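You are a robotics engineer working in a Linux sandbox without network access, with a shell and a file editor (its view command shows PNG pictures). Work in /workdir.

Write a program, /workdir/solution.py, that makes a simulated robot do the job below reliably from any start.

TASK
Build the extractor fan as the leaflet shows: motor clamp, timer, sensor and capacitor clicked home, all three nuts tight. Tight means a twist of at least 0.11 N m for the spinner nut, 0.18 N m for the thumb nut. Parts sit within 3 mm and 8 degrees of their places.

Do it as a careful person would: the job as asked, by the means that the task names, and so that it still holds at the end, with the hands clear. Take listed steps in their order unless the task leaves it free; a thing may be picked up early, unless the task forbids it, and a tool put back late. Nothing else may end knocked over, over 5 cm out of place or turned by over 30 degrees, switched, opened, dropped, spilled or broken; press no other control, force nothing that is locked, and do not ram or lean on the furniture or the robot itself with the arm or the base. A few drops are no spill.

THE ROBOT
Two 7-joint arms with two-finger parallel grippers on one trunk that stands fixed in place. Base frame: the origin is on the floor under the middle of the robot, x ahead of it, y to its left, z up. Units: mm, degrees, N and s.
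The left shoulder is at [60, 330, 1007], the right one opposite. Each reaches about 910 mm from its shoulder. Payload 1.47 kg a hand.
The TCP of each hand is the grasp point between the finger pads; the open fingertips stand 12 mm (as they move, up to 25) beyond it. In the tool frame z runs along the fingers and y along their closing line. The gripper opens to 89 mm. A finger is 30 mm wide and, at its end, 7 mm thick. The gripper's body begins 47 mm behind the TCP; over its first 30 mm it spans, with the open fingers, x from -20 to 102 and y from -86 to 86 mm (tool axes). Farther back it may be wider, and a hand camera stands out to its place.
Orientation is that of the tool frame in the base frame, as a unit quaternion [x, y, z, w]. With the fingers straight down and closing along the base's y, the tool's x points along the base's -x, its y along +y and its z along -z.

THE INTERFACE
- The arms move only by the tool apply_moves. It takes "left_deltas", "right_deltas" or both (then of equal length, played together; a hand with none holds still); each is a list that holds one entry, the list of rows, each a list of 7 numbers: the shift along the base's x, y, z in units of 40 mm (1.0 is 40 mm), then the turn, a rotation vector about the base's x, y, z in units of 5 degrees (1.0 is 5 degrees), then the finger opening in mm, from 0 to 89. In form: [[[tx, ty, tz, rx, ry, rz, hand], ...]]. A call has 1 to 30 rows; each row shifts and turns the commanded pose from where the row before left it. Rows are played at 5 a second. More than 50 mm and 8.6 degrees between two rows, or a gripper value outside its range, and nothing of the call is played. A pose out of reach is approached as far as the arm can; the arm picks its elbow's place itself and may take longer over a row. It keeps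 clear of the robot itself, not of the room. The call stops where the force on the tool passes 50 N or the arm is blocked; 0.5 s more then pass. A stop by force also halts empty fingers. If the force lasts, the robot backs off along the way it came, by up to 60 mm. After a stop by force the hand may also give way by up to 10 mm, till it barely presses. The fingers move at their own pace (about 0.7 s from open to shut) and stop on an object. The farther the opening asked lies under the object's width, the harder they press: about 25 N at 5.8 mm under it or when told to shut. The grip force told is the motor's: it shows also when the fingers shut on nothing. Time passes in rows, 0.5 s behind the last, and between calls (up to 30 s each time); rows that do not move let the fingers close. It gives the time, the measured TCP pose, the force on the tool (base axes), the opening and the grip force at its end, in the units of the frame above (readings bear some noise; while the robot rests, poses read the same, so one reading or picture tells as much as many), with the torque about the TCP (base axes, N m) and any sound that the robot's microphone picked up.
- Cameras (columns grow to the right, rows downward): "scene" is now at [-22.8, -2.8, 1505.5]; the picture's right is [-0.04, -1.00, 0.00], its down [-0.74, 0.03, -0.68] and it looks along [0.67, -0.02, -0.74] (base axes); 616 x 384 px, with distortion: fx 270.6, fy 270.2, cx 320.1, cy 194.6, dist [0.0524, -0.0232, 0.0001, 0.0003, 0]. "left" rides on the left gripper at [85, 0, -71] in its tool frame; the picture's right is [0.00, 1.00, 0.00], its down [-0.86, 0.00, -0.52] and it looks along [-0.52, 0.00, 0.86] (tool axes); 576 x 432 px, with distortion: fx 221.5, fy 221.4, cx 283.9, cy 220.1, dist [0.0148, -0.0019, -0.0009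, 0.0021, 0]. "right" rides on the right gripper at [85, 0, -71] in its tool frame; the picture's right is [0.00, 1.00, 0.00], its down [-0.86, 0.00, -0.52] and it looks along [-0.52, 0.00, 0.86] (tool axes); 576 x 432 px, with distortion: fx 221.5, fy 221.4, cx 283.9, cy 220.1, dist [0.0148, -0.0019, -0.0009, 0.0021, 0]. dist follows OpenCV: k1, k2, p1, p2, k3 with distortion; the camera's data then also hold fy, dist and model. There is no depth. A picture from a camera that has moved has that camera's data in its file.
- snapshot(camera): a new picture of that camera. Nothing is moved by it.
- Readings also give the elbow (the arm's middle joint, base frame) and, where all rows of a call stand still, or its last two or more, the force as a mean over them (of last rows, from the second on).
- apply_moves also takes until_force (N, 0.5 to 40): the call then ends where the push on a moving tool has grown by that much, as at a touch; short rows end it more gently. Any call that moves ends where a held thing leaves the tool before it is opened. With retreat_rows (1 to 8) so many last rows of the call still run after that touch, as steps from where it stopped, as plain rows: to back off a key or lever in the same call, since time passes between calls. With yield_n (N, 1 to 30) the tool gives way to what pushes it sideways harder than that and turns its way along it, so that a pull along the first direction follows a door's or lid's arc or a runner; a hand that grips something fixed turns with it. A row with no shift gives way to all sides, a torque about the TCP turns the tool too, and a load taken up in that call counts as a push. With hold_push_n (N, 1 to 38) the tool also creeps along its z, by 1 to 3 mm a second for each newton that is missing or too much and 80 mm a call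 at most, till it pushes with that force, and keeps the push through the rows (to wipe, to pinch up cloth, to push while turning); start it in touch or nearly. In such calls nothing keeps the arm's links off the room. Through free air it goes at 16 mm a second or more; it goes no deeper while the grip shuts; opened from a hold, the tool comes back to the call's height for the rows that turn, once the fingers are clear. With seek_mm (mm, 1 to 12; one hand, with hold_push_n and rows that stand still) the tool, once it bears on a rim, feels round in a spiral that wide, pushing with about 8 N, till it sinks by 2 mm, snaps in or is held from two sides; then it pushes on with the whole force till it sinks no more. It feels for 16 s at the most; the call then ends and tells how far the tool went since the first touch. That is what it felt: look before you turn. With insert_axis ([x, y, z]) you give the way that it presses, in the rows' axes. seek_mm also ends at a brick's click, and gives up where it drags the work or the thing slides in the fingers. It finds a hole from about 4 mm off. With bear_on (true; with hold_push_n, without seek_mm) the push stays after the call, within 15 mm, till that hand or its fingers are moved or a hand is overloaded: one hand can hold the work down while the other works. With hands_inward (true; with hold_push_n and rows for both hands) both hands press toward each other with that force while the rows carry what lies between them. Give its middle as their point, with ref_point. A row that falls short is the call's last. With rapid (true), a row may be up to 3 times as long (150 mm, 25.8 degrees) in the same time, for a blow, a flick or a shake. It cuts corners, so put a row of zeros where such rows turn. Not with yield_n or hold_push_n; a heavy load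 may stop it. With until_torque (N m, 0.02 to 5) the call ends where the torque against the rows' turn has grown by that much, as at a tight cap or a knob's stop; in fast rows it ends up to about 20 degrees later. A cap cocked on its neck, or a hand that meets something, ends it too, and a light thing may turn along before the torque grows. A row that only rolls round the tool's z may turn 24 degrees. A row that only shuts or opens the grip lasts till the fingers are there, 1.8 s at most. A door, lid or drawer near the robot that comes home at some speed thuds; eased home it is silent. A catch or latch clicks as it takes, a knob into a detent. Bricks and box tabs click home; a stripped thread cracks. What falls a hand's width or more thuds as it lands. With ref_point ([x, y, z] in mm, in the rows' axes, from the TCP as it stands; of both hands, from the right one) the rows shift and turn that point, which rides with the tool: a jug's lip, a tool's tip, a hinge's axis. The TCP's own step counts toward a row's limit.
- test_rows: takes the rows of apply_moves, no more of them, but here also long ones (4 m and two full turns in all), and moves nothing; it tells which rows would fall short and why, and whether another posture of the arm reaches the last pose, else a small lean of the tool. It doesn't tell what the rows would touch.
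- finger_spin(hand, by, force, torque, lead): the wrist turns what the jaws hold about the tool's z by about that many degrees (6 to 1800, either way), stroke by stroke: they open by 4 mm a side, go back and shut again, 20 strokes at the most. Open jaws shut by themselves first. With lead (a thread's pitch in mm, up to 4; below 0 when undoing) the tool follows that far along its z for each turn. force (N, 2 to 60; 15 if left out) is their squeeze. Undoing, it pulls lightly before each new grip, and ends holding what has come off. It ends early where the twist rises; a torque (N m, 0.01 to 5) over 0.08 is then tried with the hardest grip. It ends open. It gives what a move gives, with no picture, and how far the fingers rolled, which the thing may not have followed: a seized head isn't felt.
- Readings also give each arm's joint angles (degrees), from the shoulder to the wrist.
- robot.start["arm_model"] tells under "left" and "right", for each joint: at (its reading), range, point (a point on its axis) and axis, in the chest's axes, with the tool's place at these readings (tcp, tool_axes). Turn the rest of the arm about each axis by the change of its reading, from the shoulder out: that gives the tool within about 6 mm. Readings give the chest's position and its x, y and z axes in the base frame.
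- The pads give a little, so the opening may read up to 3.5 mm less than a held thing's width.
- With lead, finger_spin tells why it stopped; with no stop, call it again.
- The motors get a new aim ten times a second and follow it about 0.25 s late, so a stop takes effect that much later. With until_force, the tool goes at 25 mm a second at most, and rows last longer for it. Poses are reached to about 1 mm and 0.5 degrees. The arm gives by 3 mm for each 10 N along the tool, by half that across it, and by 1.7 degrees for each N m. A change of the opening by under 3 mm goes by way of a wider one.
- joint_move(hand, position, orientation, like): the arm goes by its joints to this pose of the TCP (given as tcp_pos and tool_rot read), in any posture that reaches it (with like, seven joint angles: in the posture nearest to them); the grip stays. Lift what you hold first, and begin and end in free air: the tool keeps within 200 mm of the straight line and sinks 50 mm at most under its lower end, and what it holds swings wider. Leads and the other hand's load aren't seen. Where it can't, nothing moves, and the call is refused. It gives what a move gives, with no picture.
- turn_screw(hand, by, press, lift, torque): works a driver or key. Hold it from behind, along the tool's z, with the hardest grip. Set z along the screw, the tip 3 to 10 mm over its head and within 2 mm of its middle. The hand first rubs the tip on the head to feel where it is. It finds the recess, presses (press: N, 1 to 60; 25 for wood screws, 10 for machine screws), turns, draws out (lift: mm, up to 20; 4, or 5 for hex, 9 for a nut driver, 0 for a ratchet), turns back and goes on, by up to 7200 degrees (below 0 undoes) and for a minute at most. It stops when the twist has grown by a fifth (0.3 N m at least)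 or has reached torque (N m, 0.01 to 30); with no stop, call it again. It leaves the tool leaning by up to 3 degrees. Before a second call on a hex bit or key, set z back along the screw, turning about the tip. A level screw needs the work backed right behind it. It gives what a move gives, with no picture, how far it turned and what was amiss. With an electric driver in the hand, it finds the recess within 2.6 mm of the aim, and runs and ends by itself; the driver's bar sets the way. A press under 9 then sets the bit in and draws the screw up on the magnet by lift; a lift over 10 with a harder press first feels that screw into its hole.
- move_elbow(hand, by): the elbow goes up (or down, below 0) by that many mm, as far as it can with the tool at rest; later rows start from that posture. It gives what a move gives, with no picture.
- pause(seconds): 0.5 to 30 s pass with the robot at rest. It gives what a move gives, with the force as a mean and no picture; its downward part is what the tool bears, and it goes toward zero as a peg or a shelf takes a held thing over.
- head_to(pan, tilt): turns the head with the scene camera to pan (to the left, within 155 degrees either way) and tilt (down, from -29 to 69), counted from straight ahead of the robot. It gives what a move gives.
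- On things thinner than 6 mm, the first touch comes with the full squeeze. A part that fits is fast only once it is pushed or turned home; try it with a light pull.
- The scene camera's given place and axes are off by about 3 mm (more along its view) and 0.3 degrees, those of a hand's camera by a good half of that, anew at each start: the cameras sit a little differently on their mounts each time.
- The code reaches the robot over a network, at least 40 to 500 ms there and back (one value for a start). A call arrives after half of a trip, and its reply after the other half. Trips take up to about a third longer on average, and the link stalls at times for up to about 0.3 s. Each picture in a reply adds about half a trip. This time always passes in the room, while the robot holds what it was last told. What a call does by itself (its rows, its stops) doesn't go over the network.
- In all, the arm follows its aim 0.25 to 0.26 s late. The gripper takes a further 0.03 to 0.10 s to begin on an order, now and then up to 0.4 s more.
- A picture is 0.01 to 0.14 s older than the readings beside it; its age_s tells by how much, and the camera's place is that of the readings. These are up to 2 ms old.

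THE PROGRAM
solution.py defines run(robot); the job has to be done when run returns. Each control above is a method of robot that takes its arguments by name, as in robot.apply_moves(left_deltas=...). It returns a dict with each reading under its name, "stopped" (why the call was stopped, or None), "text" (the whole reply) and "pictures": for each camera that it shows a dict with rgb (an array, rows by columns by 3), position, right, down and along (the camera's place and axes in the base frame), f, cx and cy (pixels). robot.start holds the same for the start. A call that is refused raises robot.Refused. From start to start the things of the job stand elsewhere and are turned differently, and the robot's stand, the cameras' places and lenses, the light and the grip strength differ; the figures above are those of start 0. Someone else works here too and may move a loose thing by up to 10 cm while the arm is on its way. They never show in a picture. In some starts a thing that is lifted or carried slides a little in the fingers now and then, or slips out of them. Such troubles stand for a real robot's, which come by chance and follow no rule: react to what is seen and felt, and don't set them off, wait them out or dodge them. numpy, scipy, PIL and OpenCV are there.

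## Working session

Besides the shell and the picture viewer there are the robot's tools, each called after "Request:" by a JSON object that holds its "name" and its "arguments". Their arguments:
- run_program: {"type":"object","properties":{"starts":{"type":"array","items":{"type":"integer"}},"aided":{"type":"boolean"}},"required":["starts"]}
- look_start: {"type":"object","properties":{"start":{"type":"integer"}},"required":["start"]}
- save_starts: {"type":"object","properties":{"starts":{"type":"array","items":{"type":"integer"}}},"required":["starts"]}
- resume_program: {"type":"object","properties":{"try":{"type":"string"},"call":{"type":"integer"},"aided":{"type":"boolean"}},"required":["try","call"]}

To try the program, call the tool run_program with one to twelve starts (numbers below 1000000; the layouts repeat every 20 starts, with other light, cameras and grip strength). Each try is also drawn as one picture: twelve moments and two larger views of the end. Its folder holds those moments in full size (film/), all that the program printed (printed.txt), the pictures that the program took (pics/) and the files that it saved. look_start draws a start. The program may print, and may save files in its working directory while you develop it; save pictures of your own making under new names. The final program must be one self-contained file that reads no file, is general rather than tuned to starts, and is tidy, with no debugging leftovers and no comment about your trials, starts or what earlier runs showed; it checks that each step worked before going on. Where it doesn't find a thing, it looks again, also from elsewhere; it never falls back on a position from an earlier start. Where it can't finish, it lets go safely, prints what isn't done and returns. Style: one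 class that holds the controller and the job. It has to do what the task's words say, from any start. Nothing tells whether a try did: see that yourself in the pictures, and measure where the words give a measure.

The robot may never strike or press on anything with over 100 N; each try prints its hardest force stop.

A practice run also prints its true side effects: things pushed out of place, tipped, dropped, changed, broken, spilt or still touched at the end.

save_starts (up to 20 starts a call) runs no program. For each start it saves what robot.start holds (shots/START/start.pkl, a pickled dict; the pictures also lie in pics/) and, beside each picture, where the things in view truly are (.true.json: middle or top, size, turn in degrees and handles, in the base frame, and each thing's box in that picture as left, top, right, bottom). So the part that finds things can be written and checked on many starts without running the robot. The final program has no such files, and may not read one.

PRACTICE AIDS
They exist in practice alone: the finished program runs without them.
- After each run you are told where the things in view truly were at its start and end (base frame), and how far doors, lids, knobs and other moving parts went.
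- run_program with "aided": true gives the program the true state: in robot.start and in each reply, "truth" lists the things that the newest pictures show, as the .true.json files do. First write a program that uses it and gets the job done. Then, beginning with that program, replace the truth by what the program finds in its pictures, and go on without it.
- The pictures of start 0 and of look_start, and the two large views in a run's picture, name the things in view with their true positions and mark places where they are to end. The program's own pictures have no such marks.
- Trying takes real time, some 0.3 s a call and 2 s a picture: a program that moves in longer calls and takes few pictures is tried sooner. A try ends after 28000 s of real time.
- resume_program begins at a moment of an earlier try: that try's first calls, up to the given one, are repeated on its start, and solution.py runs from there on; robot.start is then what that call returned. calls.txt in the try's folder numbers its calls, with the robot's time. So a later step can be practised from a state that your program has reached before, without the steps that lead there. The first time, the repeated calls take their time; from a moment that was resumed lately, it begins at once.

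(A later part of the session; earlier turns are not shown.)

```bash
cd /workdir/dev; cat src/4_builder.py | sed -n 420,970p
```

```text
        cost[gap < 12] = np.inf
        while np.isfinite(cost.min()):
            spot = spots[cost.argmin()]
            cost[norm(spots - spot, axis=1) < 45] = np.inf
            yield pose(spot)

    def plan_relay(self, name, start, keep_clear=(), onward=True):
        """A move to an empty place, from which the part can go on to its seat."""
        for spot in islice(self.free_spots(name, start, keep_clear), 12):
            plan = self.plan(name, start, spot, ROUND, TABLE_LEANS)
            if plan and (not onward or self.plan_to_seat(name, plan.goal)):
                return plan
        return None

    def resting_places(self, name, hand, grasp, opening, attitude, stops=()):
        """Yields poses on empty places in which a hand, after some stops, can leave a part in an attitude."""
        kind = PARTS[name]
        rest = pose(-carried(attitude, middle_of(kind))) @ attitude
        rest = raised(rest, -lowest(kind.prisms, rest))
        start = self.loose.get(name, self.tool(hand))
        for spot in islice(self.free_spots(name, upright(start, TABLE_HEIGHT)), 40):
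            obstacles, outward = self.obstacles(spot, name), spot @ pose(yaw=bearing(hand, spot[:3, 3]))
            goals = [outward @ pose(yaw=turn - heading(rest @ grasp)) @ rest for turn in range(60, 301, 20)]
            strain, goal = min(((self.strain(hand, goal @ grasp, opening, obstacles), goal) for goal in goals),
                               key=lambda pair: pair[0])
            if strain < 1.2 and self.can_visit(hand, [*stops, goal @ grasp]):
                yield goal

    def righting_ways(self, name, start, rise=0, aside=0):
        """Plans to stand a fallen part up or lay it over, by a grasp that may be higher or off its middle."""
        kind, ways = PARTS[name], []
        obstacles, floor = self.obstacles(start, name), max(TABLE_HEIGHT, lowest(kind.prisms, start)) + rise
        tips, leans = ((0, 90, -90), range(-30, 71, 10)) if kind.radius < FLAT else ((0,), range(-40, 41, 10))
        for pinch, tip, lean in product(kind.pinches, tips, leans):
            for direction in pinch.directions:
                attitude = pose(turn=(0, -tip, 0)) @ pose(yaw=-direction)
                grasp, slack = grasp_pose(pinch, direction, tip + lean), 0
                if tilt(start @ grasp) < 108 or abs((start @ grasp)[2, 1]) > 0.6:
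                    continue
                if kind.radius < FLAT:
                    grasp = cornered_grasp(kind, pinch, direction, tip + lean, aside,
                                           [(start, floor), (attitude, lowest(kind.prisms, attitude))])
                    x, _, z = carried(inv(grasp), middle_of(kind))
                    slack = max(abs(x) - 10, z + 6 - fingertip(pinch.width), 0)
                tools = [start @ grasp] + [poised(kind, start, start @ grasp, pinch.width)] * (kind.radius > FLAT)
                for hand in SHOULDERS if slack < 7 else ():
                    cost = max(self.strain(hand, tool, pinch.width + 10, obstacles) for tool in tools)
                    cost += 10 * bool(tip) + slack / 3 + abs(lean) / 90
                    cost += (180 - tilt(start @ grasp)) / 60 + 5 * abs((start @ grasp)[2, 1])
                    ways.append((cost, Plan(name, hand, pinch, grasp, attitude)))
        return [plan for cost, plan in sorted(ways, key=lambda way: way[0])[:30] if np.isfinite(cost)]

    def plan_righting(self, name):
        """A move that stands a fallen part up on the table, or else lays it so that the next one can."""
        starts = [self.loose[name]]
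        if name == "duct ring":  # its ends are alike; the one that faces the robot is the handier
            starts = sorted([starts[0], starts[0] @ turned_over(PARTS[name], 180)],
                            key=lambda start: start[:2, 2] @ start[:2, 3])
        for (rise, aside), start in product(((0, 0), (8, 0), (0, 7), (0, -7), (16, 0)), starts):
            for _, hand, pinch, grasp, attitude in self.righting_ways(name, start, rise, aside):
                stops = [start @ grasp]
                if not self.can_visit(hand, stops):
                    continue
                for goal in self.resting_places(name, hand, grasp, pinch.width + 10, attitude, stops):
                    if tilt(goal) < 1 or any(tilt(way.goal) < 1 and abs((goal @ way.grasp)[2, 1]) < 0.1
                                             for way in self.righting_ways(name, pose((20, 0, 0)) @ goal)):
                        self.loose[name] = start
                        return Plan(name, hand, pinch, grasp, goal)
        raise RuntimeError(f"no way was found to take up the fallen {name}")

    def in_reach(self, housing):
        """Whether a hand can stand upright over every seat that is still to be worked on."""
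        tools = [housing @ tool_pose(np.add(kind.seat, (0, 0, kind.pinches[0].height + 60)), 0)
                 for name, kind in PARTS.items() if name not in self.done]
        return all(min(stretch(hand, tool) for hand in SHOULDERS) < FULL_STRETCH - 8 for tool in tools)

    def in_the_way(self, sweep):
        return [name for name, frame in self.loose.items() if name in PARTS and min(
            distances(prism, raised(frame, 3)[None, :3, 3])[0] for prism in sweep) < PARTS[name].radius + 8]

    def plan_slide(self):
        """The shortest slide that brings the housing within reach, and the floor that it sweeps."""
        start, least, best = self.loose[HOUSING], np.inf, None
        floor = [Prism(WHITE, box(216, 148), 0, 12)]
        for shift in sorted(product(range(-160, 161, 8), repeat=2), key=norm):
            if norm(shift) >= least:
                break
            goal = pose((*shift, 0)) @ start
            short = pose((*np.multiply(shift, 1 - 6 / max(6, norm(shift))), 0)) @ start
            if self.in_reach(short) and self.in_reach(goal):
                sweep = [prism for share in np.linspace(0, 1, 5)
                         for prism in placed(floor, pose((*np.multiply(shift, share), 0)) @ start)]
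                cost = norm(shift) + 50 * len(self.in_the_way(sweep))
                if cost < least:
                    least, best = cost, (goal, sweep)
        if best is None:
            raise RuntimeError("the housing cannot be brought within reach")
        return best

    # ------------------------------------------------------------ handling

    def hover(self, hand, place, point, lift=0):
        """Brings `point` in the tool over a place in the housing, measures the housing, and gives the view."""
        for _ in range(4):
            self.survey([HOUSING])
            goal = self.loose[HOUSING] @ place
            self.travel(hand, goal @ inv(point))
            view = self.look(hand)
            self.review([view], HOUSING)
            if HOUSING in self.loose and not self.refine(HOUSING, [view], lift=lift):
                del self.loose[HOUSING]
            if HOUSING in self.loose and norm((self.loose[HOUSING] @ place - goal)[:2, 3]) < 8:
                return view
            if HOUSING in self.loose:
                self.loose[HOUSING] = upright(self.loose[HOUSING], TABLE_HEIGHT)
        raise RuntimeError("the housing could not be measured")

    def find_level(self, hand):
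        """Learns from the size at which the housing shows how high a hand's camera truly is."""
        housing = self.loose[HOUSING]
        self.hover(hand, pose(yaw=bearing(hand, housing[:3, 3]) + 180 - heading(housing)), FINGERS_DOWN, 3)
        self.level[hand] = TABLE_HEIGHT - self.loose[HOUSING][2, 3]
        self.loose[HOUSING] = upright(self.loose[HOUSING], TABLE_HEIGHT)

    def sight(self, plan):
        """Brings a hand over the thing that it is to take, and measures that thing anew."""
        name, hand, kind, before = plan.name, plan.hand, KINDS[plan.name], self.loose[plan.name]
        if hand not in self.level:
            self.find_level(hand)
        self.travel(hand, before @ plan.grasp)
        view = self.look(hand)
        self.review([view], name)
        if name not in self.loose or norm((self.loose[name] - before)[:2, 3]) > 20:
            raise RuntimeError(f"the {name} is not where it was")
        if not self.refine(name, [view]) and name not in self.fallen:
            del self.loose[name]
            raise RuntimeError(f"the {name} could not be measured")
        if name not in self.fallen:
            turn = wrapped(heading(self.loose[name]) - heading(before), kind.period) * (kind.period != ROUND)
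            self.loose[name] = pose(self.loose[name][:3, 3], heading(before) + turn)

    def take(self, plan):
        """Closes the fingers on a thing, and measures how it sits in them."""
        name, hand, kind = plan.name, plan.hand, KINDS[plan.name]
        self.sight(plan)
        goal, room = self.loose[name] @ plan.grasp, 10 if name in self.fallen else 18
        obstacles = self.obstacles(self.loose[name], name)
        if np.isinf(self.strain(hand, raised(goal, 1), plan.pinch.width + room - 4, obstacles)):
            raise RuntimeError(f"the {name} has to be taken another way")
        self.opening[hand] = min(89, round(plan.pinch.width + room))
        ready = poised(kind, self.loose[name], goal, plan.pinch.width)
        if norm((ready - goal)[:2, 3]) > 20:
            self.move(hand, self.above(hand, ready))
        self.move(hand, ready, 25)
        if self.move(hand, goal, 5, until_force=5) and self.tool(hand)[2, 3] > goal[2, 3] + 3:
            raise RuntimeError(f"the fingers met something over the {name}")
        if abs(self.grip(hand, 0) - plan.pinch.width) > 3:
            self.grip(hand, plan.pinch.width + room)
            raise RuntimeError(f"the fingers did not close on the {name}")
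        if name in self.fallen:
            del self.loose[name]
            self.held, self.in_hand = plan, inv(plan.grasp)
            return
        view, tool = self.look(hand), self.tool(hand)
        guess, frame = self.loose.pop(name), upright(tool, TABLE_HEIGHT)
        centred = upright(tool @ inv(plan.grasp), TABLE_HEIGHT)
        guess = pose(frame[:3, 1] * (frame[:3, 1] @ (centred - guess)[:3, 3])) @ guess
        if plan.pinch.directions != ANY:
            guess = pose(guess[:3, 3], heading(centred))
        spin = 3 if plan.pinch.directions == ANY and kind.period != ROUND else 0
        found, _ = self.measure([view], self.model(name), guess, (1.5, 0.15, 0, 0, 0, spin),
                                self.surroundings(guess[:3, 3], 100), pose(guess[:3, 3], heading(tool)), (3, 2, 1.5))
        self.held, self.in_hand = plan, inv(tool) @ found

    def check_hold(self, view):
        """Measures how far the load has slid along the fingers, or has turned in them."""
        tool, kind = self.tool(self.held.hand), KINDS[self.held.name]
        before, others = tool @ self.in_hand, self.surroundings(tool[:3, 3], 200)
        fits = [self.measure([view], kind.prisms, raised(before, -slide), (0, 0, 2, 0, 0, 0), others, radii=(3, 2, 1.5))
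                for slide in (0, 2.5, 5, 7.5, 10, -2.5)]
        found, agreement = max(fits, key=lambda fit: fit[1] - 0.02 * norm((fit[0] - before)[:3, 3]))
        if agreement > 0.3 and norm((found - before)[:3, 3]) > 1.2:
            self.in_hand = inv(tool) @ found
        if agreement < 0.5:
            pads = pose(carried(tool, np.array([0, 0, 10])), heading(tool))
            found, better = self.measure([view], kind.prisms, before, (1.5, 0.15, 2, 1, 4, 2 * (kind.period != ROUND)),
                                         others, pads, (6, 4, 3, 2, 1.5))
            if better > agreement + 0.3 and np.radians(norm(turn_between(before, found))) * kind.radius > 2:
                self.in_hand = inv(tool) @ found

    def let_go(self, hand):
        """Opens the fingers a little, and tells the pose that the load had."""
        plan, frame = self.held, self.tool(hand) @ self.in_hand
        self.held = self.in_hand = None
        self.grip(hand, plan.pinch.width + 10)
        return frame

    def set_down(self, goal):
        """Stands the load on an empty place of the table."""
        name, hand = self.held.name, self.held.hand
        self.travel(hand, goal @ inv(self.in_hand))
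        view = self.look(hand)
        self.review([view])
        self.check_hold(view)
        spot = np.array([[*carried(goal, middle_of(PARTS[name]))[:2], TABLE_HEIGHT + 3]])
        if any(distances(prism, spot)[0] < PARTS[name].radius + 5 for prism in self.surroundings(spot[0], 200)):
            raise RuntimeError(f"the place for the {name} is no longer empty")
        self.move(hand, raised(goal, 25) @ inv(self.in_hand), 25)
        if not self.lower(hand, 45, 3):
            raise RuntimeError(f"the {name} did not meet the table")
        self.loose[name] = self.let_go(hand)
        if abs((self.loose[name] - goal)[2, 3]) > 6:
            self.fallen.add(name)
        if name not in self.fallen:
            self.loose[name] = upright(self.loose[name], TABLE_HEIGHT)
        self.rise(hand)

    def relay(self, plan):
        self.take(plan)
        self.set_down(plan.goal)

    def retrieve(self, name):
        """Gets a fallen part to stand upright on the table, unless it turns out to sit in its seat."""
        kind = PARTS[name]
        for _ in range(6):
            self.seek(name)
            frame, seat = self.loose[name], self.seat(name)
            seat = raised(seat, np.clip((frame - seat)[2, 3], 0, kind.thread))
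            turn = wrapped(heading(frame) - heading(seat), kind.period) * (kind.period != ROUND)
            if tilt(frame) < 6 and abs(turn) < 7 and norm((frame - seat)[:3, 3]) < 2.5:
                self.fitted[name] = inv(self.loose[HOUSING]) @ upright(self.loose.pop(name), seat[2, 3])
            elif (tilt(frame) < 10 and frame[2, 3] < TABLE_HEIGHT + 3
                  and self.plan_relay(name, upright(frame, TABLE_HEIGHT), onward=False)):
                self.loose[name] = upright(frame, TABLE_HEIGHT)
            else:
                self.withdraw()
                self.relay(self.plan_righting(name))
                continue
            self.fallen.remove(name)
            return
        raise RuntimeError(f"the {name} could not be stood up")

    def bring_housing_near(self):
        """Slides the housing by a post till its seats are within reach."""
        goal, sweep = self.plan_slide()
        for name in self.in_the_way(sweep):
            plan = self.plan_relay(name, self.loose[name], sweep, False)
            if plan is None:
                raise RuntimeError(f"the {name} cannot be moved out of the housing's way")
            self.relay(plan)
        plan = self.plan(HOUSING, self.loose[HOUSING], goal, 360, TABLE_LEANS)
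        if plan is None:
            raise RuntimeError("the housing cannot be taken hold of")
        self.take(plan)
        tool = self.tool(plan.hand)
        shift = (goal - tool @ self.in_hand)[:2, 3]
        self.play(plan.hand, self.line(plan.hand, tool, pose((*shift, 0)) @ tool, 4), until_force=15)
        self.loose[HOUSING] = upright(self.let_go(plan.hand), TABLE_HEIGHT)
        self.hover(plan.hand, inv(self.loose[HOUSING]) @ self.tool(plan.hand), np.eye(4))

    def reject_nut(self):
        """Draws the held nut off a thread on which it does not catch, and notes it as the wrong way up."""
        name, hand, _, grasp, goal = self.held
        flip = turned_over(PARTS[name], 180)
        self.held, self.in_hand = self.held._replace(grasp=flip @ grasp, goal=goal @ flip), self.in_hand @ flip
        self.fallen.add(name)
        self.move(hand, raised(self.tool(hand), 20), 5)
        raise RuntimeError(f"the {name} does not catch on its thread, so it has to be turned over")

    def insert(self, plan):
        """Lowers the load into its seat, feeling round if it lands on the rim, and lets it go."""
        name, hand, kind = plan.name, plan.hand, PARTS[plan.name]
        seat = pose(kind.seat, kind.period * round(heading(inv(self.loose[HOUSING]) @ plan.goal) / kind.period))

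        def goal(height):
            return raised(self.loose[HOUSING] @ seat, height)

        def height():
            return (self.tool(hand) @ self.in_hand - goal(0))[2, 3]

        def home():
            return self.snaps > snaps if kind.clicks else height() < kind.thread + 2

        def check(view):
            self.check_hold(view)
            if np.isinf(self.strain(hand, goal(6) @ inv(self.in_hand), plan.pinch.width + 6, self.obstacles(goal(0)))):
                raise RuntimeError(f"the {name} has to be put in another way")

        check(self.hover(hand, seat, self.in_hand))
        self.move(hand, self.above(hand, goal(0) @ inv(self.in_hand)))
        self.move(hand, goal(kind.entry + 10) @ inv(self.in_hand), 5, until_force=4)
        snaps = self.snaps
        for x, y in FEELING:
            view = self.look(hand)
            self.refine(HOUSING, [view], 2)
            check(view)
            offset = pose(pose(yaw=heading(self.tool(hand)))[:3, :3] @ (x, y, 0))
            self.settle(hand, offset @ goal(max(kind.entry + 2.5, height() - 8)), self.in_hand)
            self.lower(hand, height() + 3, 3.5, 2)
            if kind.thread and height() < kind.thread - 3.5:
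                self.reject_nut()
            for force in (8, 14, 22):
                if not home() and height() < kind.entry - 1.5:
                    aside = (offset @ goal(0) - self.tool(hand) @ self.in_hand)[:2, 3]
                    self.lower(hand, height() - kind.thread + 1 + 0.4 * force, force, 1.5, aside)
            if home():
                self.let_go(hand)
                self.fitted[name] = raised(seat, kind.thread)
                return
            self.move(hand, raised(self.tool(hand), max(5, kind.entry + 9 - height())), 5)
        raise RuntimeError(f"the {name} does not go into its seat")

    def swivel(self, hand, place, twist):
        """Turns the last joint to a clockwise angle, with the fingers straight down at a place.

        The other joints keep still, so the tool wanders far less than in a roll by rows.
        """
        joints, sense = self.readings[hand + "_joint angles"], 1 if hand == "right" else -1
        goal, (shift, turn) = tool_pose(place, heading(self.tool(hand)) + sense * joints[6] - twist), self.bias[hand]
        self.command("joint_move", hand=hand, position=(place - shift).tolist(), like=[*joints[:6], sense * twist],
                     orientation=Rotation.from_matrix(turn.T @ goal[:3, :3]).as_quat().tolist())
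        if self.readings["stopped"]:
            raise RuntimeError(f"the {hand} arm was stopped: {self.readings['stopped']}")

    def straddle(self, name, hand, twist):
        """Measures a nut from two sides, sets the open fingers evenly round it, and tells their place."""
        kind, views, guess = PARTS[name], [], self.loose[HOUSING] @ self.fitted[name]
        grasp = grasp_pose(kind.pinches[0], 0, 0)[:3, 3]
        for angle in (twist + 90, twist):
            self.swivel(hand, guess[:3, 3] + grasp, angle)
            views.append(self.look(hand))
        del self.fitted[name]
        nut, agreement = self.measure(views, kind.prisms, guess, (1, 1, 1, 0, 0, 0), self.prisms(HOUSING))
        if agreement < 0.35:
            self.loose[name] = guess
            self.fallen.add(name)
            raise RuntimeError(f"the {name} is not seen between the fingers")
        self.fitted[name], place = inv(self.loose[HOUSING]) @ nut, nut[:3, 3] + grasp
        for swing in (15, 0) * 4:
            x, y, _ = carried(inv(self.tool(hand)), place)
            if abs(x) < 0.6 and abs(y) < 0.4:
                break
            self.swivel(hand, place, twist + swing)
        return place

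    def thread_left(self, name):
        return self.fitted[name][2, 3] - PARTS[name].seat[2]

    def note_turn(self, name, angle):
        self.fitted[name] = raised(self.fitted[name], -min(max(self.thread_left(name), 0), PITCH * angle / 360))

    def run_down(self, name, hand):
        """Turns a smooth nut down by the last joint alone, in a light grip that slips once it is home."""
        width = PARTS[name].pinches[0].width
        for _ in range(9):
            place = self.straddle(name, hand, -SWIVEL)
            if self.thread_left(name) < 0.25:
                return
            try:
                self.grip(hand, width - 2.5)
                self.swivel(hand, place - (0, 0, PITCH * SWIVEL / 180), SWIVEL)
            finally:
                self.grip(hand, width + 14)
            self.note_turn(name, 2 * SWIVEL)

    def tighten(self, name, hand):
        """Turns a nut on by small steps in a firm grip, and tells whether it bore more than its twist.

        A light push downward keeps the housing from turning along.
        """
        kind, twists, borne = PARTS[name], [0, 0], 0
        try:
            self.grip(hand, 0)
            while borne < 1.45 * kind.torque and len(twists) < 22:
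                sink = 0.5 if self.readings[hand + "_force"][2] < 3 else 0
                self.play(hand, [self.tool(hand) @ pose((0, 0, sink), 2)])
                twists.append(self.readings[hand + "_moment"][2])
                borne = max(borne, np.mean(twists[-3:]))
        finally:
            self.grip(hand, kind.pinches[0].width + 14)
        return borne > 1.15 * kind.torque

    def screw(self, name):
        """Turns a nut down its thread till it is tight."""
        kind, seat, width = PARTS[name], self.seat(name), PARTS[name].pinches[0].width
        hand = min(SHOULDERS, key=lambda hand: stretch(hand, seat @ grasp_pose(kind.pinches[0], 0, 0)))
        grasp = grasp_pose(kind.pinches[0], bearing(hand, seat[:3, 3]) + 180 - heading(seat), 0)

        def goal(extra):
            return raised(self.seat(name), self.thread_left(name) + extra) @ grasp

        if hand not in self.level:
            self.find_level(hand)
        self.hover(hand, pose(kind.seat), inv(grasp))
        self.opening[hand] = round(width + 14)
        self.move(hand, goal(22), 15)
        self.refine(HOUSING, [self.look(hand)], 2)
        if self.move(hand, goal(0), 5, until_force=5):
            raise RuntimeError(f"the fingers met something over the {name}")
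        if name == "spinner nut":  # a push from the side on the shaft would lever the motor clamp out
            self.run_down(name, hand)
        self.straddle(name, hand, 0)
        caught = False
        for _ in range(6):
            self.command("finger_spin", hand=hand, by=1000, force=15, torque=1.3 * kind.torque, lead=PITCH)
            stiff = self.readings["stopped"] is not None
            caught |= stiff
            self.note_turn(name, self.readings.get("fingers rolled", 0))
            self.grip(hand, width + 14)
            self.straddle(name, hand, 0)
            if stiff and self.thread_left(name) > kind.thread / 2:
                self.command("finger_spin", hand=hand, by=-300, force=40, lead=-PITCH)
                self.grip(hand, width + 14)
                raise RuntimeError(f"the {name} jammed on its thread")
            if stiff and self.tighten(name, hand):
                return
        if not caught:
            self.grip(hand, 0)
            nut = self.loose[HOUSING] @ self.fitted.pop(name)
            self.in_hand = inv(self.tool(hand)) @ nut
            self.held = Plan(name, hand, kind.pinches[0], inv(self.in_hand), nut)
            self.reject_nut()
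        raise RuntimeError(f"the {name} did not come tight")

    def press(self, spots, opening):
        """Pushes a fingertip down on a part, at the handiest of the spots on it that can be reached."""
        housing = self.loose[HOUSING]
        obstacles = boxed(self.surroundings(housing[:3, 3], 300, HOUSING) + placed(KINDS[HOUSING].prisms, housing))
        fingers = [tool_pose((0, side * (opening + 7) / 2 * (opening > 0), fingertip(opening)), yaw)
                   for side in (1, -1) for yaw in (0, 180)]
        ways = [min((self.strain(hand, housing @ spot @ finger, opening, obstacles), hand, number)
                    for hand in SHOULDERS for number, finger in enumerate(fingers)) + (spot,) for spot in spots]
        for _, hand, number, spot in [way for way in ways if np.isfinite(way[0])]:
            def goal(height):
                return raised(self.loose[HOUSING] @ spot @ fingers[number], height)

            if hand not in self.level:
                self.find_level(hand)
            self.hover(hand, spot @ fingers[number], np.eye(4))
            self.opening[hand], snaps = opening, self.snaps
            self.move(hand, goal(48), 15)
            self.refine(HOUSING, [self.look(hand)], 2)
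            self.move(hand, goal(22), 5, until_force=4)
            self.settle(hand, goal(14), np.eye(4))
            self.lower(hand, self.tool(hand)[2, 3] - goal(-5)[2, 3], 4, 2)
            reached = self.tool(hand)[2, 3] < goal(3)[2, 3]
            for force in (10, 20):
                if reached and self.snaps == snaps:
                    self.lower(hand, 2 + 0.4 * force, force, 1.5)
            self.move(hand, raised(self.tool(hand), 25), 5)
            self.rise(hand)
            if reached or self.snaps > snaps:
                return

    def relatch(self, latest):
        """Pushes the clicked parts home again, the latest first, for as long as a catch is known to be open."""
        names, pushes = [name for name in self.fitted if PARTS[name].clicks], []
        for name in sorted(names, key=lambda name: name != latest):
            top = max(prism.high for prism in PARTS[name].prisms)
            if name != "motor clamp":
                pushes.append(([self.fitted[name] @ pose((0, 0, top), yaw) for yaw in (0, 90)], 0))
            elif "duct ring" not in self.fitted:
                turn = wrapped(heading(self.fitted.get("impeller", np.eye(4))), 60)
                gaps = [pose(PARTS[name].seat, turn + angle) for angle in (150, 330, 150)]  # between the blades
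                pushes += [([gap @ pose((radius, 0, top)) for radius in (41.5, 40, 43)], 50) for gap in gaps]
        for spots, opening in pushes:
            if self.snaps - self.pops < len(names):
                self.press(spots, opening)
        if self.snaps - self.pops < len(names):
            raise RuntimeError("a catch has let go and was not heard to take again")

    def confirm(self, name, hand):
        """Looks from above whether a part sits in its seat; a click has told that already."""
        view, kind = self.hover(hand, inv(self.loose[HOUSING]) @ self.tool(hand), np.eye(4)), PARTS[name]
        guess = self.loose[HOUSING] @ self.fitted.pop(name)
        found, agreement = self.measure([view], kind.prisms, guess, (1, 1, 0.5, 0, 0, 3 * (kind.period != ROUND)),
                                        self.surroundings(guess[:3, 3], 100))
        if not kind.clicks and (agreement < 0.35 or norm((found - guess)[:3, 3]) > 3):
            self.loose[name] = guess
            self.fallen.add(name)
            raise RuntimeError(f"the {name} is not seen in its seat")
        self.fitted[name] = inv(self.loose[HOUSING]) @ guess @ pose(yaw=heading(inv(guess) @ found))

    # ------------------------------------------------------------ the job

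    def fit(self, name):
        """Does one step of the leaflet."""
        self.survey([LEAFLET, HOUSING])
        for part in sorted(self.fallen):
            self.retrieve(part)
        self.survey([name] * (name not in self.fitted))
        if not self.in_reach(self.loose[HOUSING]):
            self.bring_housing_near()
        if name not in self.fitted:
            plan = self.plan_to_seat(name, self.loose[name])
            if plan is None:
                plan = self.plan_relay(name, self.loose[name])
                if plan is None:
                    self.fallen.add(name)
                    raise RuntimeError(f"no way was found to take the {name} to its seat")
                self.relay(plan)
                plan = self.plan_to_seat(name, self.loose[name])
                if plan is None:
                    raise RuntimeError(f"the {name} has to be moved once more")
            self.take(plan)
            self.insert(plan)
            self.confirm(name, plan.hand)
        if PARTS[name].torque and name not in self.tight:
            self.screw(name)
            self.tight.add(name)
        self.relatch(name)

    def recover(self, attempt):
        """Frees the hands after a mishap: a load is left on an empty place, each time another."""
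        if self.held and self.held.name == HOUSING:
            self.loose[HOUSING] = upright(self.let_go(self.held.hand), TABLE_HEIGHT)
        for hand in sorted(self.away):
            (self.park if hand in self.cramped else self.rise)(hand)
        if self.held:
            name, hand, pinch, grasp, goal = self.held
            self.survey([HOUSING])
            places = list(islice(self.resting_places(name, hand, grasp, pinch.width + 10, goal), attempt + 1))
            if not places:
                raise RuntimeError(f"there is no place to leave the {name}")
            self.set_down(places[-1])

    def persist(self, step, name=None):
        """Tries a step again and again, and tells whether it was done."""
        for attempt in range(16):
            try:
                self.recover(attempt)
                step()
                return True
            except (RuntimeError, LookupError, ValueError, self.robot.Refused) as mishap:
                print(mishap)
                if attempt % 3 == 2 and name and name not in self.fitted and not self.held:
                    self.fallen.add(name)
        return False

    def build(self):
        for name in PARTS:
            if not self.persist(lambda: self.fit(name), name):
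                break
            self.done.append(name)
        self.persist(self.withdraw)
        left = [name for name in PARTS if name not in self.done]
        print("Not done: " + ", ".join(left) if left else "The fan is built.")


def run(robot):
    FanBuilder(robot).build()
```

```bash
cd /workdir/dev; cat src/2_models.py; cat hooks.py; cat exp9.py; cat lv.py; cat st.sh; cat t17.py
```

```text
# ---------------------------------------------------------------- the fan and its parts

TABLE = np.array([78.0, 98, 84])
WHITE, PALE, GREY, BLACK = (150, 148, 142), (115, 115, 115), (82, 84, 84), (40, 41, 41)
IRON, STEEL, BRASS, COPPER = (59, 60, 58), (111, 110, 105), (107, 87, 30), (115, 68, 34)
BLUE, GREEN, ORANGE, BORE = (54, 85, 139), (50, 109, 68), (171, 98, 38), (40, 20, 5)
FAN_X, SOCKET_X, SOCKET_Y, POST = -34, 74, 46, 50.91


def housing_prisms():
    prisms = [Prism(WHITE, box(216, 148), 0, 14, box(210, 142)),
              Prism(WHITE, box(214, 146), 0, 6, disc(100, FAN_X)),
              Prism(WHITE, box(47, 47, FAN_X), 6, 18, box(42, 42, FAN_X)),
              Prism(BLACK, disc(29, SOCKET_X), 6, 18, disc(23, SOCKET_X))]
    prisms += [Prism(WHITE, box(*size, FAN_X), 0, 6) for size in ((104, 8), (8, 104), (56, 56))]
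    prisms += [Prism(WHITE, box(5, 10, 58.5), 6, 18, at=pose((FAN_X, 0, 0), yaw)) for yaw in range(0, 360, 90)]
    for colour, side in ((GREEN, 1), (BLUE, -1)):
        socket, post = (SOCKET_X, side * SOCKET_Y), (FAN_X + side * POST, side * POST)
        prisms += [Prism(colour, box(41, 33, *socket), 6, 18, box(35, 27, *socket)),
                   Prism(WHITE, disc(14, *post), 6, 76), Prism(STEEL, disc(6, *post), 76, 94)]
    return prisms


def impeller_prisms():
    blade = np.array([[12, -5.6], [43.5, -13], [43.5, 13], [12, 5.6]])
    pitch = pose(turn=(19.4, 0, 0))
    return [Prism(ORANGE, disc(30), 0, 21.7), Prism(BORE, disc(6.3), 0.1, 21.8)] + [
        Prism(ORANGE, blade, -1, 1, at=pose((0, 0, 5.5), yaw) @ pitch) for yaw in range(0, 360, 60)]


def grille_prisms():
    prisms = [Prism(WHITE, disc(117), 0, 5.5, disc(100.5)), Prism(WHITE, disc(30), 0, 21),
              Prism(WHITE, box(4, 104), 0, 5)]
    prisms += [Prism(WHITE, box(2 * np.sqrt(52 ** 2 - y * y), 3, 0, y), 0.5, 4.5) for y in range(-40, 41, 10)]
    for ear in (POST, -POST):
        prisms += [Prism(WHITE, disc(24, ear, ear), 0, 5.5, disc(7.8, ear, ear)),
                   Prism(WHITE, box(14, 15.7, np.sign(ear) * 59), 0, 5.5, at=pose(yaw=45))]
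    return prisms


# A way to pinch a thing: the closing line's directions in its frame, the width met, the height
# of the fingertips, the pinched point, and that point's offset along the closing line.
Pinch = namedtuple("Pinch", "directions width height point offset", defaults=((0, 0), 0))
# period: the turn after which the thing looks the same; seat: its place in the housing;
# entry: how far over the seat it has to be lined up; thread: how far over it a nut comes to rest;
# torque: the twist from which a nut counts as tight.
Kind = namedtuple("Kind", "prisms radius period pinches seat entry clicks thread torque",
                  defaults=((), None, 0, False, 0, 0))
ROUND = 15  # the period of a round thing
FLAT = 40   # parts of a greater radius are too wide to be taken by their sides
ANY, SQUARE = range(0, 360, ROUND), range(0, 360, 90)
MODULE_PINCHES = [Pinch((0, 180), 26, 19), Pinch((90, 270), 34, 19)]
HOUSING, LEAFLET = "fan housing", "leaflet"

PARTS = {
    "motor": Kind([Prism(IRON, box(39.2, 39.2), 0.4, 21.6), Prism(COPPER, disc(24.5), 22, 27.5),
                   Prism(STEEL, disc(5.8), 28, 59.6)],
                  29, 90, [Pinch(SQUARE, 40, 13)], (FAN_X, 0, 6), 12),
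    "motor clamp": Kind([Prism(BLACK, box(55, 55), 0, 26, box(49, 49)), Prism(BLACK, box(50, 50), 24, 26, disc(26))],
                        39, 90, [Pinch(SQUARE, 54.5, 8)], (FAN_X, 0, 6), 12, True),
    "timer": Kind([Prism(GREEN, box(32.8, 24.8), 0.6, 35.4)],
                  22, 180, MODULE_PINCHES, (SOCKET_X, SOCKET_Y, 6), 12, True),
    "sensor": Kind([Prism(BLUE, box(32.8, 24.8), 0.6, 35.4)],
                   22, 180, MODULE_PINCHES, (SOCKET_X, -SOCKET_Y, 6), 12, True),
    "capacitor": Kind([Prism(BLACK, disc(21.8), 0.4, 39.5), Prism(WHITE, disc(18.5), 30, 40)],
                      11, ROUND, [Pinch(ANY, 22, 20)], (SOCKET_X, 0, 6), 12, True),
    "impeller": Kind(impeller_prisms(), 45, 60, [Pinch(ANY, 30, 14)], (FAN_X, 0, 34), 32),
    "spinner nut": Kind([Prism(BLACK, disc(25.8), 0.5, 15.5)],
                        13, ROUND, [Pinch(ANY, 25.5, 3)], (FAN_X, 0, 56), 10, False, 6, 0.11),
    "duct ring": Kind([Prism(GREY, disc(108), 0, 69.8, disc(100.5)), Prism(PALE, disc(108), 69.8, 70, disc(100.5))],
                      54, ROUND, [Pinch(ANY, 5.5, 50, offset=offset) for offset in (50.85, -50.85)],
                      (FAN_X, 0, 6), 12),
    "grille": Kind(grille_prisms(), 84, 180, [Pinch(ANY, 29.7, 7)], (FAN_X, 0, 76), 18),
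    **{name: Kind([Prism(BRASS, disc(26), 1, 15.5), Prism(BORE, disc(6), 0.9, 15.6)],
                  13, ROUND, [Pinch(ANY, 26, 3)], (FAN_X + post, post, 81), 13, False, 6, 0.18)
       for name, post in (("first thumb nut", POST), ("second thumb nut", -POST))},
}
# What tells the ends of a plain part apart: the face's height and way out, and the half length
# of a stripe along its middle that is lighter (1) or darker (-1) than the rest.
MARKS = {"timer": (35.4, 1, 11, 1), "sensor": (35.4, 1, 11, 1), "spinner nut": (0.5, -1, 1.5, -1)}
KINDS = {
    HOUSING: Kind(housing_prisms(), 131, 360,
                  [Pinch(ANY, 14, 48, (FAN_X + post, post)) for post in (POST, -POST)]),
    LEAFLET: Kind([Prism(WHITE, np.array([[-96, 0], [97, 0], [38, 265]]), -210, 210,
                         at=pose(turn=(90, 0, 0)))], 231, 120),
    **PARTS,
}


# ---------------------------------------------------------------- the arms and hands

SHOULDERS = {"left": np.array([60.0, 330, 1007]), "right": np.array([60.0, -330, 1007])}
FINGERS_DOWN = pose(turn=(0, 180, 0))
CAMERA_MOUNT = np.array([[0, -0.8559, -0.5172, 85], [1, 0, 0, 0], [0, -0.5172, 0.8559, -71], [0, 0, 0, 1]])
WRIST_BACK, WRIST_ASIDE, FULL_STRETCH = 247, 76, 640
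STEEP = 128  # the tilt under which a tool counts as leaning steeply


def tool_pose(position, yaw, lean=0):
    """Fingers down, closing along y turned by yaw, and leaning towards the camera's side."""
    return pose(position, yaw) @ pose(turn=(0, lean, 0)) @ FINGERS_DOWN


def fingertip(opening):
    """How far the fingertips stand beyond the TCP."""
    return np.sqrt(55 ** 2 - (opening / 2 - 9) ** 2) - 30


def bearing(hand, position):
    x, y = position[:2] - SHOULDERS[hand][:2]
    return np.degrees(np.arctan2(y, x))


def roll(hand, tool):
    """The tool's yaw against the arm: the last joint is in the middle of its range at 180."""
    return (heading(tool) - bearing(hand, tool[:3, 3])) % 360


def stretch(hand, tool):
    """The distance from the shoulder to the wrist joint."""
    way = SHOULDERS[hand] - carried(tool, np.array([0, 0, -WRIST_BACK]))
    x, y, z = way @ tool[:3, :3]
    return np.hypot(np.hypot(x, y) - WRIST_ASIDE, z)


def finger_blocks(opening):
    """The lowest and highest corners of blocks that enclose the fingers and their links."""
    steps = ((15.5, 0, 7.5, 37, 0), (15.5, 0, 11.5, 45, 17), (22.5, 0, 20, 60, 34), (22.5, 10, 41, 68, 47))
    half, tip = opening / 2, fingertip(opening)
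    return [((-x, side * (half + inner), tip - back), (x, side * (half + outer), tip - front))
            for side in (1, -1) for x, inner, outer, back, front in steps]


BODY_BLOCKS = [((-20, -65, -77), (20, 65, -47)), ((-38, -65, -140), (38, 65, -72)),
               ((20, -32, -110), (105, 32, -47)), ((-55, -55, -300), (55, 55, -140))]


@lru_cache(None)
def hand_surface(opening):
    """Points spread over the hand, in the tool frame."""
    points = []
    for blocks, spacing in ((finger_blocks(opening), 8), (BODY_BLOCKS[:3], 12), (BODY_BLOCKS[3:], 30)):
        for low, high in blocks:
            axes = [np.linspace(a, b, int(abs(b - a) / spacing) + 2) for a, b in zip(low, high)]
            grid = np.array(list(product(*axes)))
            points.append(grid[(np.isclose(grid, low) | np.isclose(grid, high)).any(1)])
    return np.vstack(points)


def pad_edges(opening):
    """The sharp edges of the fingers, as points, directions and ways out of the finger."""
    edges = (((-14.41, 0.05, -5.7), (-14.41, 0.05, -31.7), (0, -1, 0)),
             ((10.4, 0.05, -1.69), (-10.4, 0.05, -1.69), (0, -1, 0)),
             ((15.95, 6.93, -4.85), (15.95, 6.93, -16.85), (0, 1, 0)),
             ((15.95, 3.2, -2.85), (15.95, 5.6, -2.85), (0, 0, 1)),
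             ((8.01, 13.84, -21), (8.01, 13.84, -33), (0, 1, 0)))
    lines = []
    for start, end, out in edges:
        line = along(start, end, min(1.6, norm(np.subtract(end, start)) / 5))
        line[:, :3] += (0, opening / 2, fingertip(opening))
        lines.append(np.c_[line, np.tile(out, (len(line), 1))])
    lines = np.vstack(lines)
    return np.vstack([lines, lines * np.tile((1, -1, 1), 3)])


def middle_of(kind):
    return np.array([0, 0, kind.prisms[0].high / 2])


def turned_over(kind, angle):
    """A part's pose after it is tipped about its middle, in its own frame."""
    return pose(middle_of(kind), turn=(0, angle, 0)) @ pose(-middle_of(kind))


def cornered_grasp(kind, pinch, direction, lean, aside, rests):
    """The tool at or beside a part's middle, drawn back off the floor of each (pose, floor height) of rest."""
    grasp = tool_pose(middle_of(kind), direction, lean) @ pose((aside, 0, 10 - fingertip(pinch.width)))
    points = np.vstack([hand_surface(round(pinch.width + room)) for room in (0, 10)])
    for rest, floor in rests:
        lack = floor + 2 - carried(rest @ grasp, points)[:, 2].min()
        grasp = inv(rest) @ raised(rest @ grasp, max(0, lack))
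    return grasp


def poised(kind, frame, tool, width):
    """The tool drawn back from its grasp till it is clear of a thing: along a large one's axis, else upward."""
    way = frame[:3, 2] if kind.radius > FLAT else np.array([0, 0, 1])
    top = max((corners(prism) @ way).max() for prism in placed(kind.prisms, frame))
    clear = top + 12 - (carried(tool, hand_surface(round(width))) @ way).min()
    return pose(clear * (way - way @ tool[:3, 1] * tool[:3, 1])) @ tool


def grasp_pose(pinch, direction, lean):
    """The tool in the thing's frame; the lowest corner of the fingertips keeps its height."""
    lift = 8 * np.cos(np.radians(lean)) + 15 * np.sin(np.radians(abs(lean)))
    middle = pose((*pinch.point, pinch.height + lift), direction) @ tool_pose((0, pinch.offset, 0), 0, lean)
    return middle @ pose((0, 0, 8 - fingertip(pinch.width)))




# ================= development only =================
import pickle, time, traceback, re
_L = open('log.txt', 'w')
_TN = {'fan housing': HOUSING, 'fan motor': 'motor', 'motor clamp': 'motor clamp', 'timer module': 'timer', 'humidity sensor': 'sensor', 'capacitor': 'capacitor', 'impeller': 'impeller', 'spinner nut': 'spinner nut', 'duct ring': 'duct ring', 'fan grille': 'grille', 'thumb nut': 'thumb nut', 'fan leaflet': LEAFLET}
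_D = [0]
def _f(x):
    if isinstance(x, np.ndarray) and x.shape == (4, 4):
        z = x[:3, 2]
        return '<%.1f %.1f %.1f y%.1f t%.1f>' % (*x[:3, 3], heading(x), np.degrees(np.arccos(np.clip(z[2], -1, 1))))
    if isinstance(x, Plan): return 'Plan(%s %s w%g g%s -> %s)' % (x.name, x.hand, x.pinch.width, _f(x.grasp), _f(x.goal))
    if isinstance(x, (float, np.floating)): return '%.2f' % x
    if isinstance(x, SimpleNamespace): return 'v%s' % getattr(x, 'n', '')
    if isinstance(x, Prism): return 'P'
    if isinstance(x, np.ndarray): return str(x.round(2).tolist()) if x.size < 8 else 'arr'
    if isinstance(x, (list, tuple)): return '[' + ' '.join(map(_f, x[:6])) + ']'
    return str(x)
def log(*a): print(' ' * _D[0] + ' '.join(map(_f, a)), file=_L, flush=True)
class Proxy:
    def __init__(s, r): s.r = r; s.start = r.start; s.Refused = r.Refused; s.n = 0; s.pic = None; s.truth = None
    def __getattr__(s, k):
        def call(**kw):
            s.n += 1; R = getattr(s.r, k)(**kw)
            if k == 'test_rows': log('test', len(list(kw.values())[0][0]), [str(b)[:110] for a, b in R.items() if 'short' in a]); return R
            if k == 'snapshot': s.pic = R['pictures'][kw['camera']]; s.truth = R.get('truth'); R.get('heard') and log('SNAPSHOT HEARD', R['heard']); return R
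            h = kw.get('hand') or ('left' if 'left_deltas' in kw else 'right')
            x = {a: b for a, b in R.items() if not a.startswith(('left_', 'right_', 'chest', 'head', 'truth', 'text', 'pictures', 'left joints', 'right joints', 'stopped in')) and a != 't' and b is not None}
            log('.%d %s t%.0f %s n%s p%s F%s M%s o%s %s' % (s.n, k[:5], R['t'], h[0], len(kw.get(h + '_deltas', [[]])[0]), R[h + '_tcp_pos'], R[h + '_force'], R[h + '_moment'][2], str(R[h + '_opening']) + (' q%s' % [round(q) for q in R[h + '_joint angles']] if k != 'apply_moves' or len(kw[h + '_deltas'][0]) > 7 else ''), re.sub(r'stopped in row (\d+) \(\w+ hand\): the force on the tool changed by as much[^"]*', r'TOUCH \1', str(x))[:260] if x else ''))
            return R
        return call
class Logged(FanBuilder):
    def keep(s, v, hand):
        v.n = s.robot.n; p = dict(s.robot.pic); p['rgb'] = cv2.imencode('.png', p['rgb'])[1]
        pickle.dump(dict(pic=p, hand=hand, camera=v.camera, tool=s.tool(hand) if hand in SHOULDERS else None, opening=s.readings.get(hand + '_opening'), loose=dict(s.loose), fitted=dict(s.fitted), in_hand=s.in_hand, held=s.held and (s.held.name, s.held.grasp), truth=s.robot.truth, table=None if s.table is None else np.packbits(s.table), stack=[f.name for f in traceback.extract_stack() if f.name in _W]), open('v%03d.pkl' % v.n, 'wb'))
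    def look(s, hand):
        new = hand not in s.mount; v = super().look(hand); s.keep(v, hand)
        log('look', v, hand, 'bias', s.bias[hand][0], *(('mount', s.mount[hand][:3, 3] - CAMERA_MOUNT[:3, 3]) if new and hand in s.mount else ()))
        return v
    def measure(s, views, prisms, guess, spread, others, frame=None, *a, **kw):
        r = super().measure(views, prisms, guess, spread, others, frame, *a, **kw); F = guess if frame is None else frame
        if tuple(spread[:2]) != (0, 0): log('measure', ([n for n, k in KINDS.items() if k.prisms is prisms] + [HOUSING])[0], F[:3, :3].T @ (r[0] - guess)[:3, 3], F[:3, :3].T @ turn_between(guess, r[0]), r[1])
        return r
    def review(s, views, focus=None):
        b = dict(s.loose); super().review(views, focus)
        for n in KINDS:
            if (n in b) != (n in s.loose) or n in b and norm((b[n] - s.loose[n])[:3, 3]) > 8: log('CHANGE', n, b.get(n), s.loose.get(n))
        for t in s.robot.truth or ():
            n = _TN[t['name']]; c = [(norm(f[:2, 3] - t['centre'][:2]), m) for m, f in s.loose.items() if m == n or n == 'thumb nut' and n in m]
            if c and min(c)[0] > 6 and t['foot_top_z'][0] < 743 or t['tilt'] > 3 and t['foot_top_z'][0] < 743: log('TRUTH differs', n, t['centre'], t['yaw'], t['tilt'])
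    def check_hold(s, view):
        b = s.in_hand; super().check_hold(view); tr = [t for t in s.robot.truth or () if _TN[t['name']] in s.held.name and norm(np.subtract(t['centre'], s.tool(s.held.hand)[:3, 3])) < 75]
        log('hold', (s.in_hand - b)[2, 3], s.tool(s.held.hand) @ s.in_hand, [(t['centre'], t['yaw'], t['tilt'], t['foot_top_z']) for t in tr])
    def overviews(s):
        for views in super().overviews():
            pickle.dump(dict(pic={**views[0].lens, 'rgb': cv2.imencode('.png', views[0].lens['rgb'])[1]}, clear=views[0].clear, camera=views[0].camera), open('s%03d.pkl' % views[-1].n, 'wb'))
            yield views
    def inspect(s, name, place, expected):
        t0 = time.process_time(); r = super().inspect(name, place, expected)
        log('INSPECT', name, r, s.robot.n, *((carried(s.loose[name], middle_of(PARTS[name])), tilt(s.loose[name])) if r else ()), 'true', sorted([(t['centre'], t['yaw'], t['tilt']) for t in s.robot.truth or () if _TN[t['name']] == name or _TN[t['name']] == name[-9:]], key=lambda t: norm(t[0] - place))[:1], 'cpu', time.process_time() - t0)
        return r
    def lower(s, hand, *a):
        r = super().lower(hand, *a)
        if s.in_hand is not None and HOUSING in s.loose and s.held.name in PARTS:
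            e = inv(s.seat(s.held.name)) @ s.tool(hand) @ s.in_hand
            if norm(e[:2, 3]) < 20: log('LOW', s.held.name, e, r)
        return r
    def straddle(s, name, hand, twist):
        r = super().straddle(name, hand, twist); log('NUT', s.thread_left(name), r, carried(inv(s.tool(hand)), r)[:2]); return r
    def confirm(s, name, hand):
        r = super().confirm(name, hand)
        log('TRUTH', [(t['name'], t['centre'], t['yaw'], t['tilt'], t['foot_top_z']) for t in s.robot.truth or () if _TN[t['name']] in (HOUSING, name) or _TN[t['name']] == name[-9:]]); return r
_W = 'survey plan_to_seat plan_relay take set_down bring_housing_near insert click screw confirm fit hover find_level check_hold settle recover press relatch tighten park retrieve seek inspect plan_righting'.split()
def _wrap(k):
    f = getattr(Logged, k, None)
    if f is None: return
    def g(s, *a, **kw):
        quiet = k in ('settle', 'check_hold', 'hover', 'survey', 'recover', 'plan_to_seat', 'park', 'relatch')
        if not quiet: log('>' + k, *a)
        _D[0] += 1
        try: r = f(s, *a, **kw)
        except Exception as e:
            _D[0] -= 1; log('!' + k, repr(e)); raise
        _D[0] -= 1
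        if k == 'settle': log('settled', (a[1] - s.tool(a[0]) @ a[2])[:3, 3], turn_between(s.tool(a[0]) @ a[2], a[1]))
        elif r is not None and not quiet: log('<' + k, r)
        return r
    setattr(Logged, k, g)
for _k in _W: _wrap(_k)
def run(robot):
    t0 = time.time(); b = Logged(Proxy(robot))
    try: b.build()
    except Stop: print('STOP')
    except Exception: print(traceback.format_exc()[-400:]); log(traceback.format_exc())
    log('END', b.done, 'real %.0f cpu %.0f' % (time.time() - t0, time.process_time()))

class Stop(BaseException): pass
_fails = [0]
_fit = Logged.fit
def _fit2(s, name):
    try: return _fit(s, name)
    except Exception as e:
        if not isinstance(e, RuntimeError): log(traceback.format_exc())
        _fails[0] += 1
        if _fails[0] >= MAXFAIL: raise Stop()
        raise
Logged.fit = _fit2
MAXFAIL = 14

def _drop(s, name, rng):
    s.survey([LEAFLET, HOUSING, name])
    if name in s.fallen: return
    if not s.in_reach(s.loose[HOUSING]): s.bring_housing_near()
    plan = s.plan_to_seat(name, s.loose[name])
    if plan is None: return
    s.take(plan); hand = plan.hand; s.rise(hand)
    poses = s.route(hand, s.tool(hand), s.above(hand, plan.goal @ plan.grasp))[:26]
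    rows = s.rows(hand, poses + poses[-1:] * 3); k = int(rng.integers(0, len(poses)))
    for row in rows[k:]: row[6] = round(plan.pinch.width + 4)
    s.held = s.in_hand = None; s.fallen.add(name); s.opening[hand] = rows[-1][6]
    s.command('apply_moves', **{hand + '_deltas': [rows]})
    log('DROP', name, k, len(poses), poses[k], s.loose[HOUSING]); s.grip(hand, 89)
def _build(s):
    rng = np.random.default_rng(int(s.robot.start['pictures']['scene']['rgb'].sum()))
    s.screw = lambda name: s.fitted.__setitem__(name, pose(PARTS[name].seat) @ pose((0, 0, 6)))
    for name in PARTS:
        if name in ('capacitor', 'sensor', 'spinner nut') or 'thumb' in name: s.done.append(name); continue
        if name != 'timer':
            try: s.recover(0); _drop(s, name, rng)
            except RuntimeError as e: print('drop:', e)
        _fails[0] = 0
        if not s.persist(lambda: s.fit(name), name): break
        s.done.append(name)
    s.persist(s.withdraw)
    print('ALL')
Logged.build = _build
MAXFAIL = 4
_seek = Logged.seek
def _seek2(s, name):
    try: return _seek(s, name)
    except RuntimeError as e:
        if 'not found' in str(e): print(e); raise Stop()
        raise
Logged.seek = _seek2
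import sys,glob,pickle,time; sys.path.insert(0,'/workdir/dev')
for f in sorted(glob.glob('/workdir/dev/src/[1234]_*.py')): exec(open(f).read())
from mont import mont
def lv(run,n):
    d=pickle.load(open(glob.glob(f'/workdir/runs/{run}*/v{n:03d}.pkl')[0],'rb')); d['pic']['rgb']=cv2.imdecode(d['pic']['rgb'],1)
    v=make_view(d['pic'],d['camera'],[(d['tool'],finger_blocks(d['opening']))] if d['tool'] is not None else []); v.d=d; v.n=n; return v
def allv(run): return [int(f[-7:-4]) for f in sorted(glob.glob(f'/workdir/runs/{run}*/v???.pkl'))]
def state(v):
    b=FanBuilder(SimpleNamespace(start={})); d=v.d; b.loose=dict(d['loose']); b.fitted=dict(d['fitted']); b.in_hand=d['in_hand']; b.tool=lambda h:d['tool']
    if d['held']: b.held=Plan(d['held'][0],d['hand'],None,d['held'][1],None)
    if d['table'] is not None: b.table=np.unpackbits(d['table'])[:len(MAP_X)*len(MAP_Y)].reshape(len(MAP_X),-1)>0
    return b
def show(v,crop=(0,0,576,432),s=1,g=.7,pts=None):
    im=cv2.resize(v.lens['rgb'][crop[1]:crop[3],crop[0]:crop[2]],None,fx=s,fy=s,interpolation=cv2.INTER_CUBIC); im=(255*(im/255.)**g).astype(np.uint8)
    if pts is not None:
        for q in pixels(v,pts[:,:3]): cv2.circle(im,tuple(np.round((q-crop[:2]+.5)*s-.5).astype(int)),1,(255,0,0),-1)
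    cv2.putText(im,str(v.n),(3,14),0,.5,(255,255,0),1); return im
if __name__=='__main__':
    a=sys.argv; crop=(188,170,388,380) if a[2]=='c' else (0,0,576,432)
    mont([show(lv(a[1],int(n)),crop,2.4 if a[2]=='c' else 1) for n in a[3:]],'/workdir/dev/t.png',4 if a[2]=='c' else 3)
#!/bin/bash
for r in /workdir/runs/$1*; do f=$r/log.txt; echo "${r##*_start}: snap$(grep -o "'heard': '[^']*'" $f | grep -o snap | wc -l) pop$(grep -o "'heard': '[^']*'" $f | grep -o pop | wc -l) press$(grep -c '>press' $f) tight$(grep -c 'torque asked' $f) other[$(grep -o "'heard': '[^']*'" $f | grep -v "'snap'\|'pop'" | cut -d"'" -f4 | sort | uniq -c | tr -s ' ' | tr '\n' ' ')] feel$(grep -c LOW $f) Fmax$(grep -o 'F\[[^]]*\]' $f | tr -d 'F[],' | awk '{m=sqrt($1*$1+$2*$2+$3*$3); if(m>M)M=m} END{printf "%.0f",M}') $(grep -c 'out of reach' $f)short $(grep ^END $f | sed 's/.*real/real/')"; done
from lv import *
np.set_printoptions(precision=1,suppress=True,linewidth=200)
name='duct ring'; kind=PARTS[name]
v=lv('040_start114',161); b=state(v); b.can_visit=lambda *a:True
for n in ('motor','motor clamp','timer','sensor','capacitor','impeller','spinner nut'): b.loose.pop(n,None)
print(list(b.loose), b.loose[HOUSING][:3,3], b.loose[LEAFLET][:3,3])
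for xy in ((753,67),(700,70),(660,60),(560,100),(800,350),(900,260),(500,-100),(510,-130),(830,-60),(450,400)):
  row=[]
  for yaw in range(0,180,15):
    f=pose((*xy,794),yaw)@pose(turn=(0,90,0))@pose(-middle_of(kind))
    f=f@pose(yaw=np.degrees(np.arctan2(f[2,1],f[2,0]))); b.loose[name]=f
    try: w=b.plan_righting(name); row.append('%s%d'%(w.hand[0],round(180-tilt(b.loose[name]@w.grasp))))
    except RuntimeError: row.append('---')
  print(xy,' '.join(row))
```

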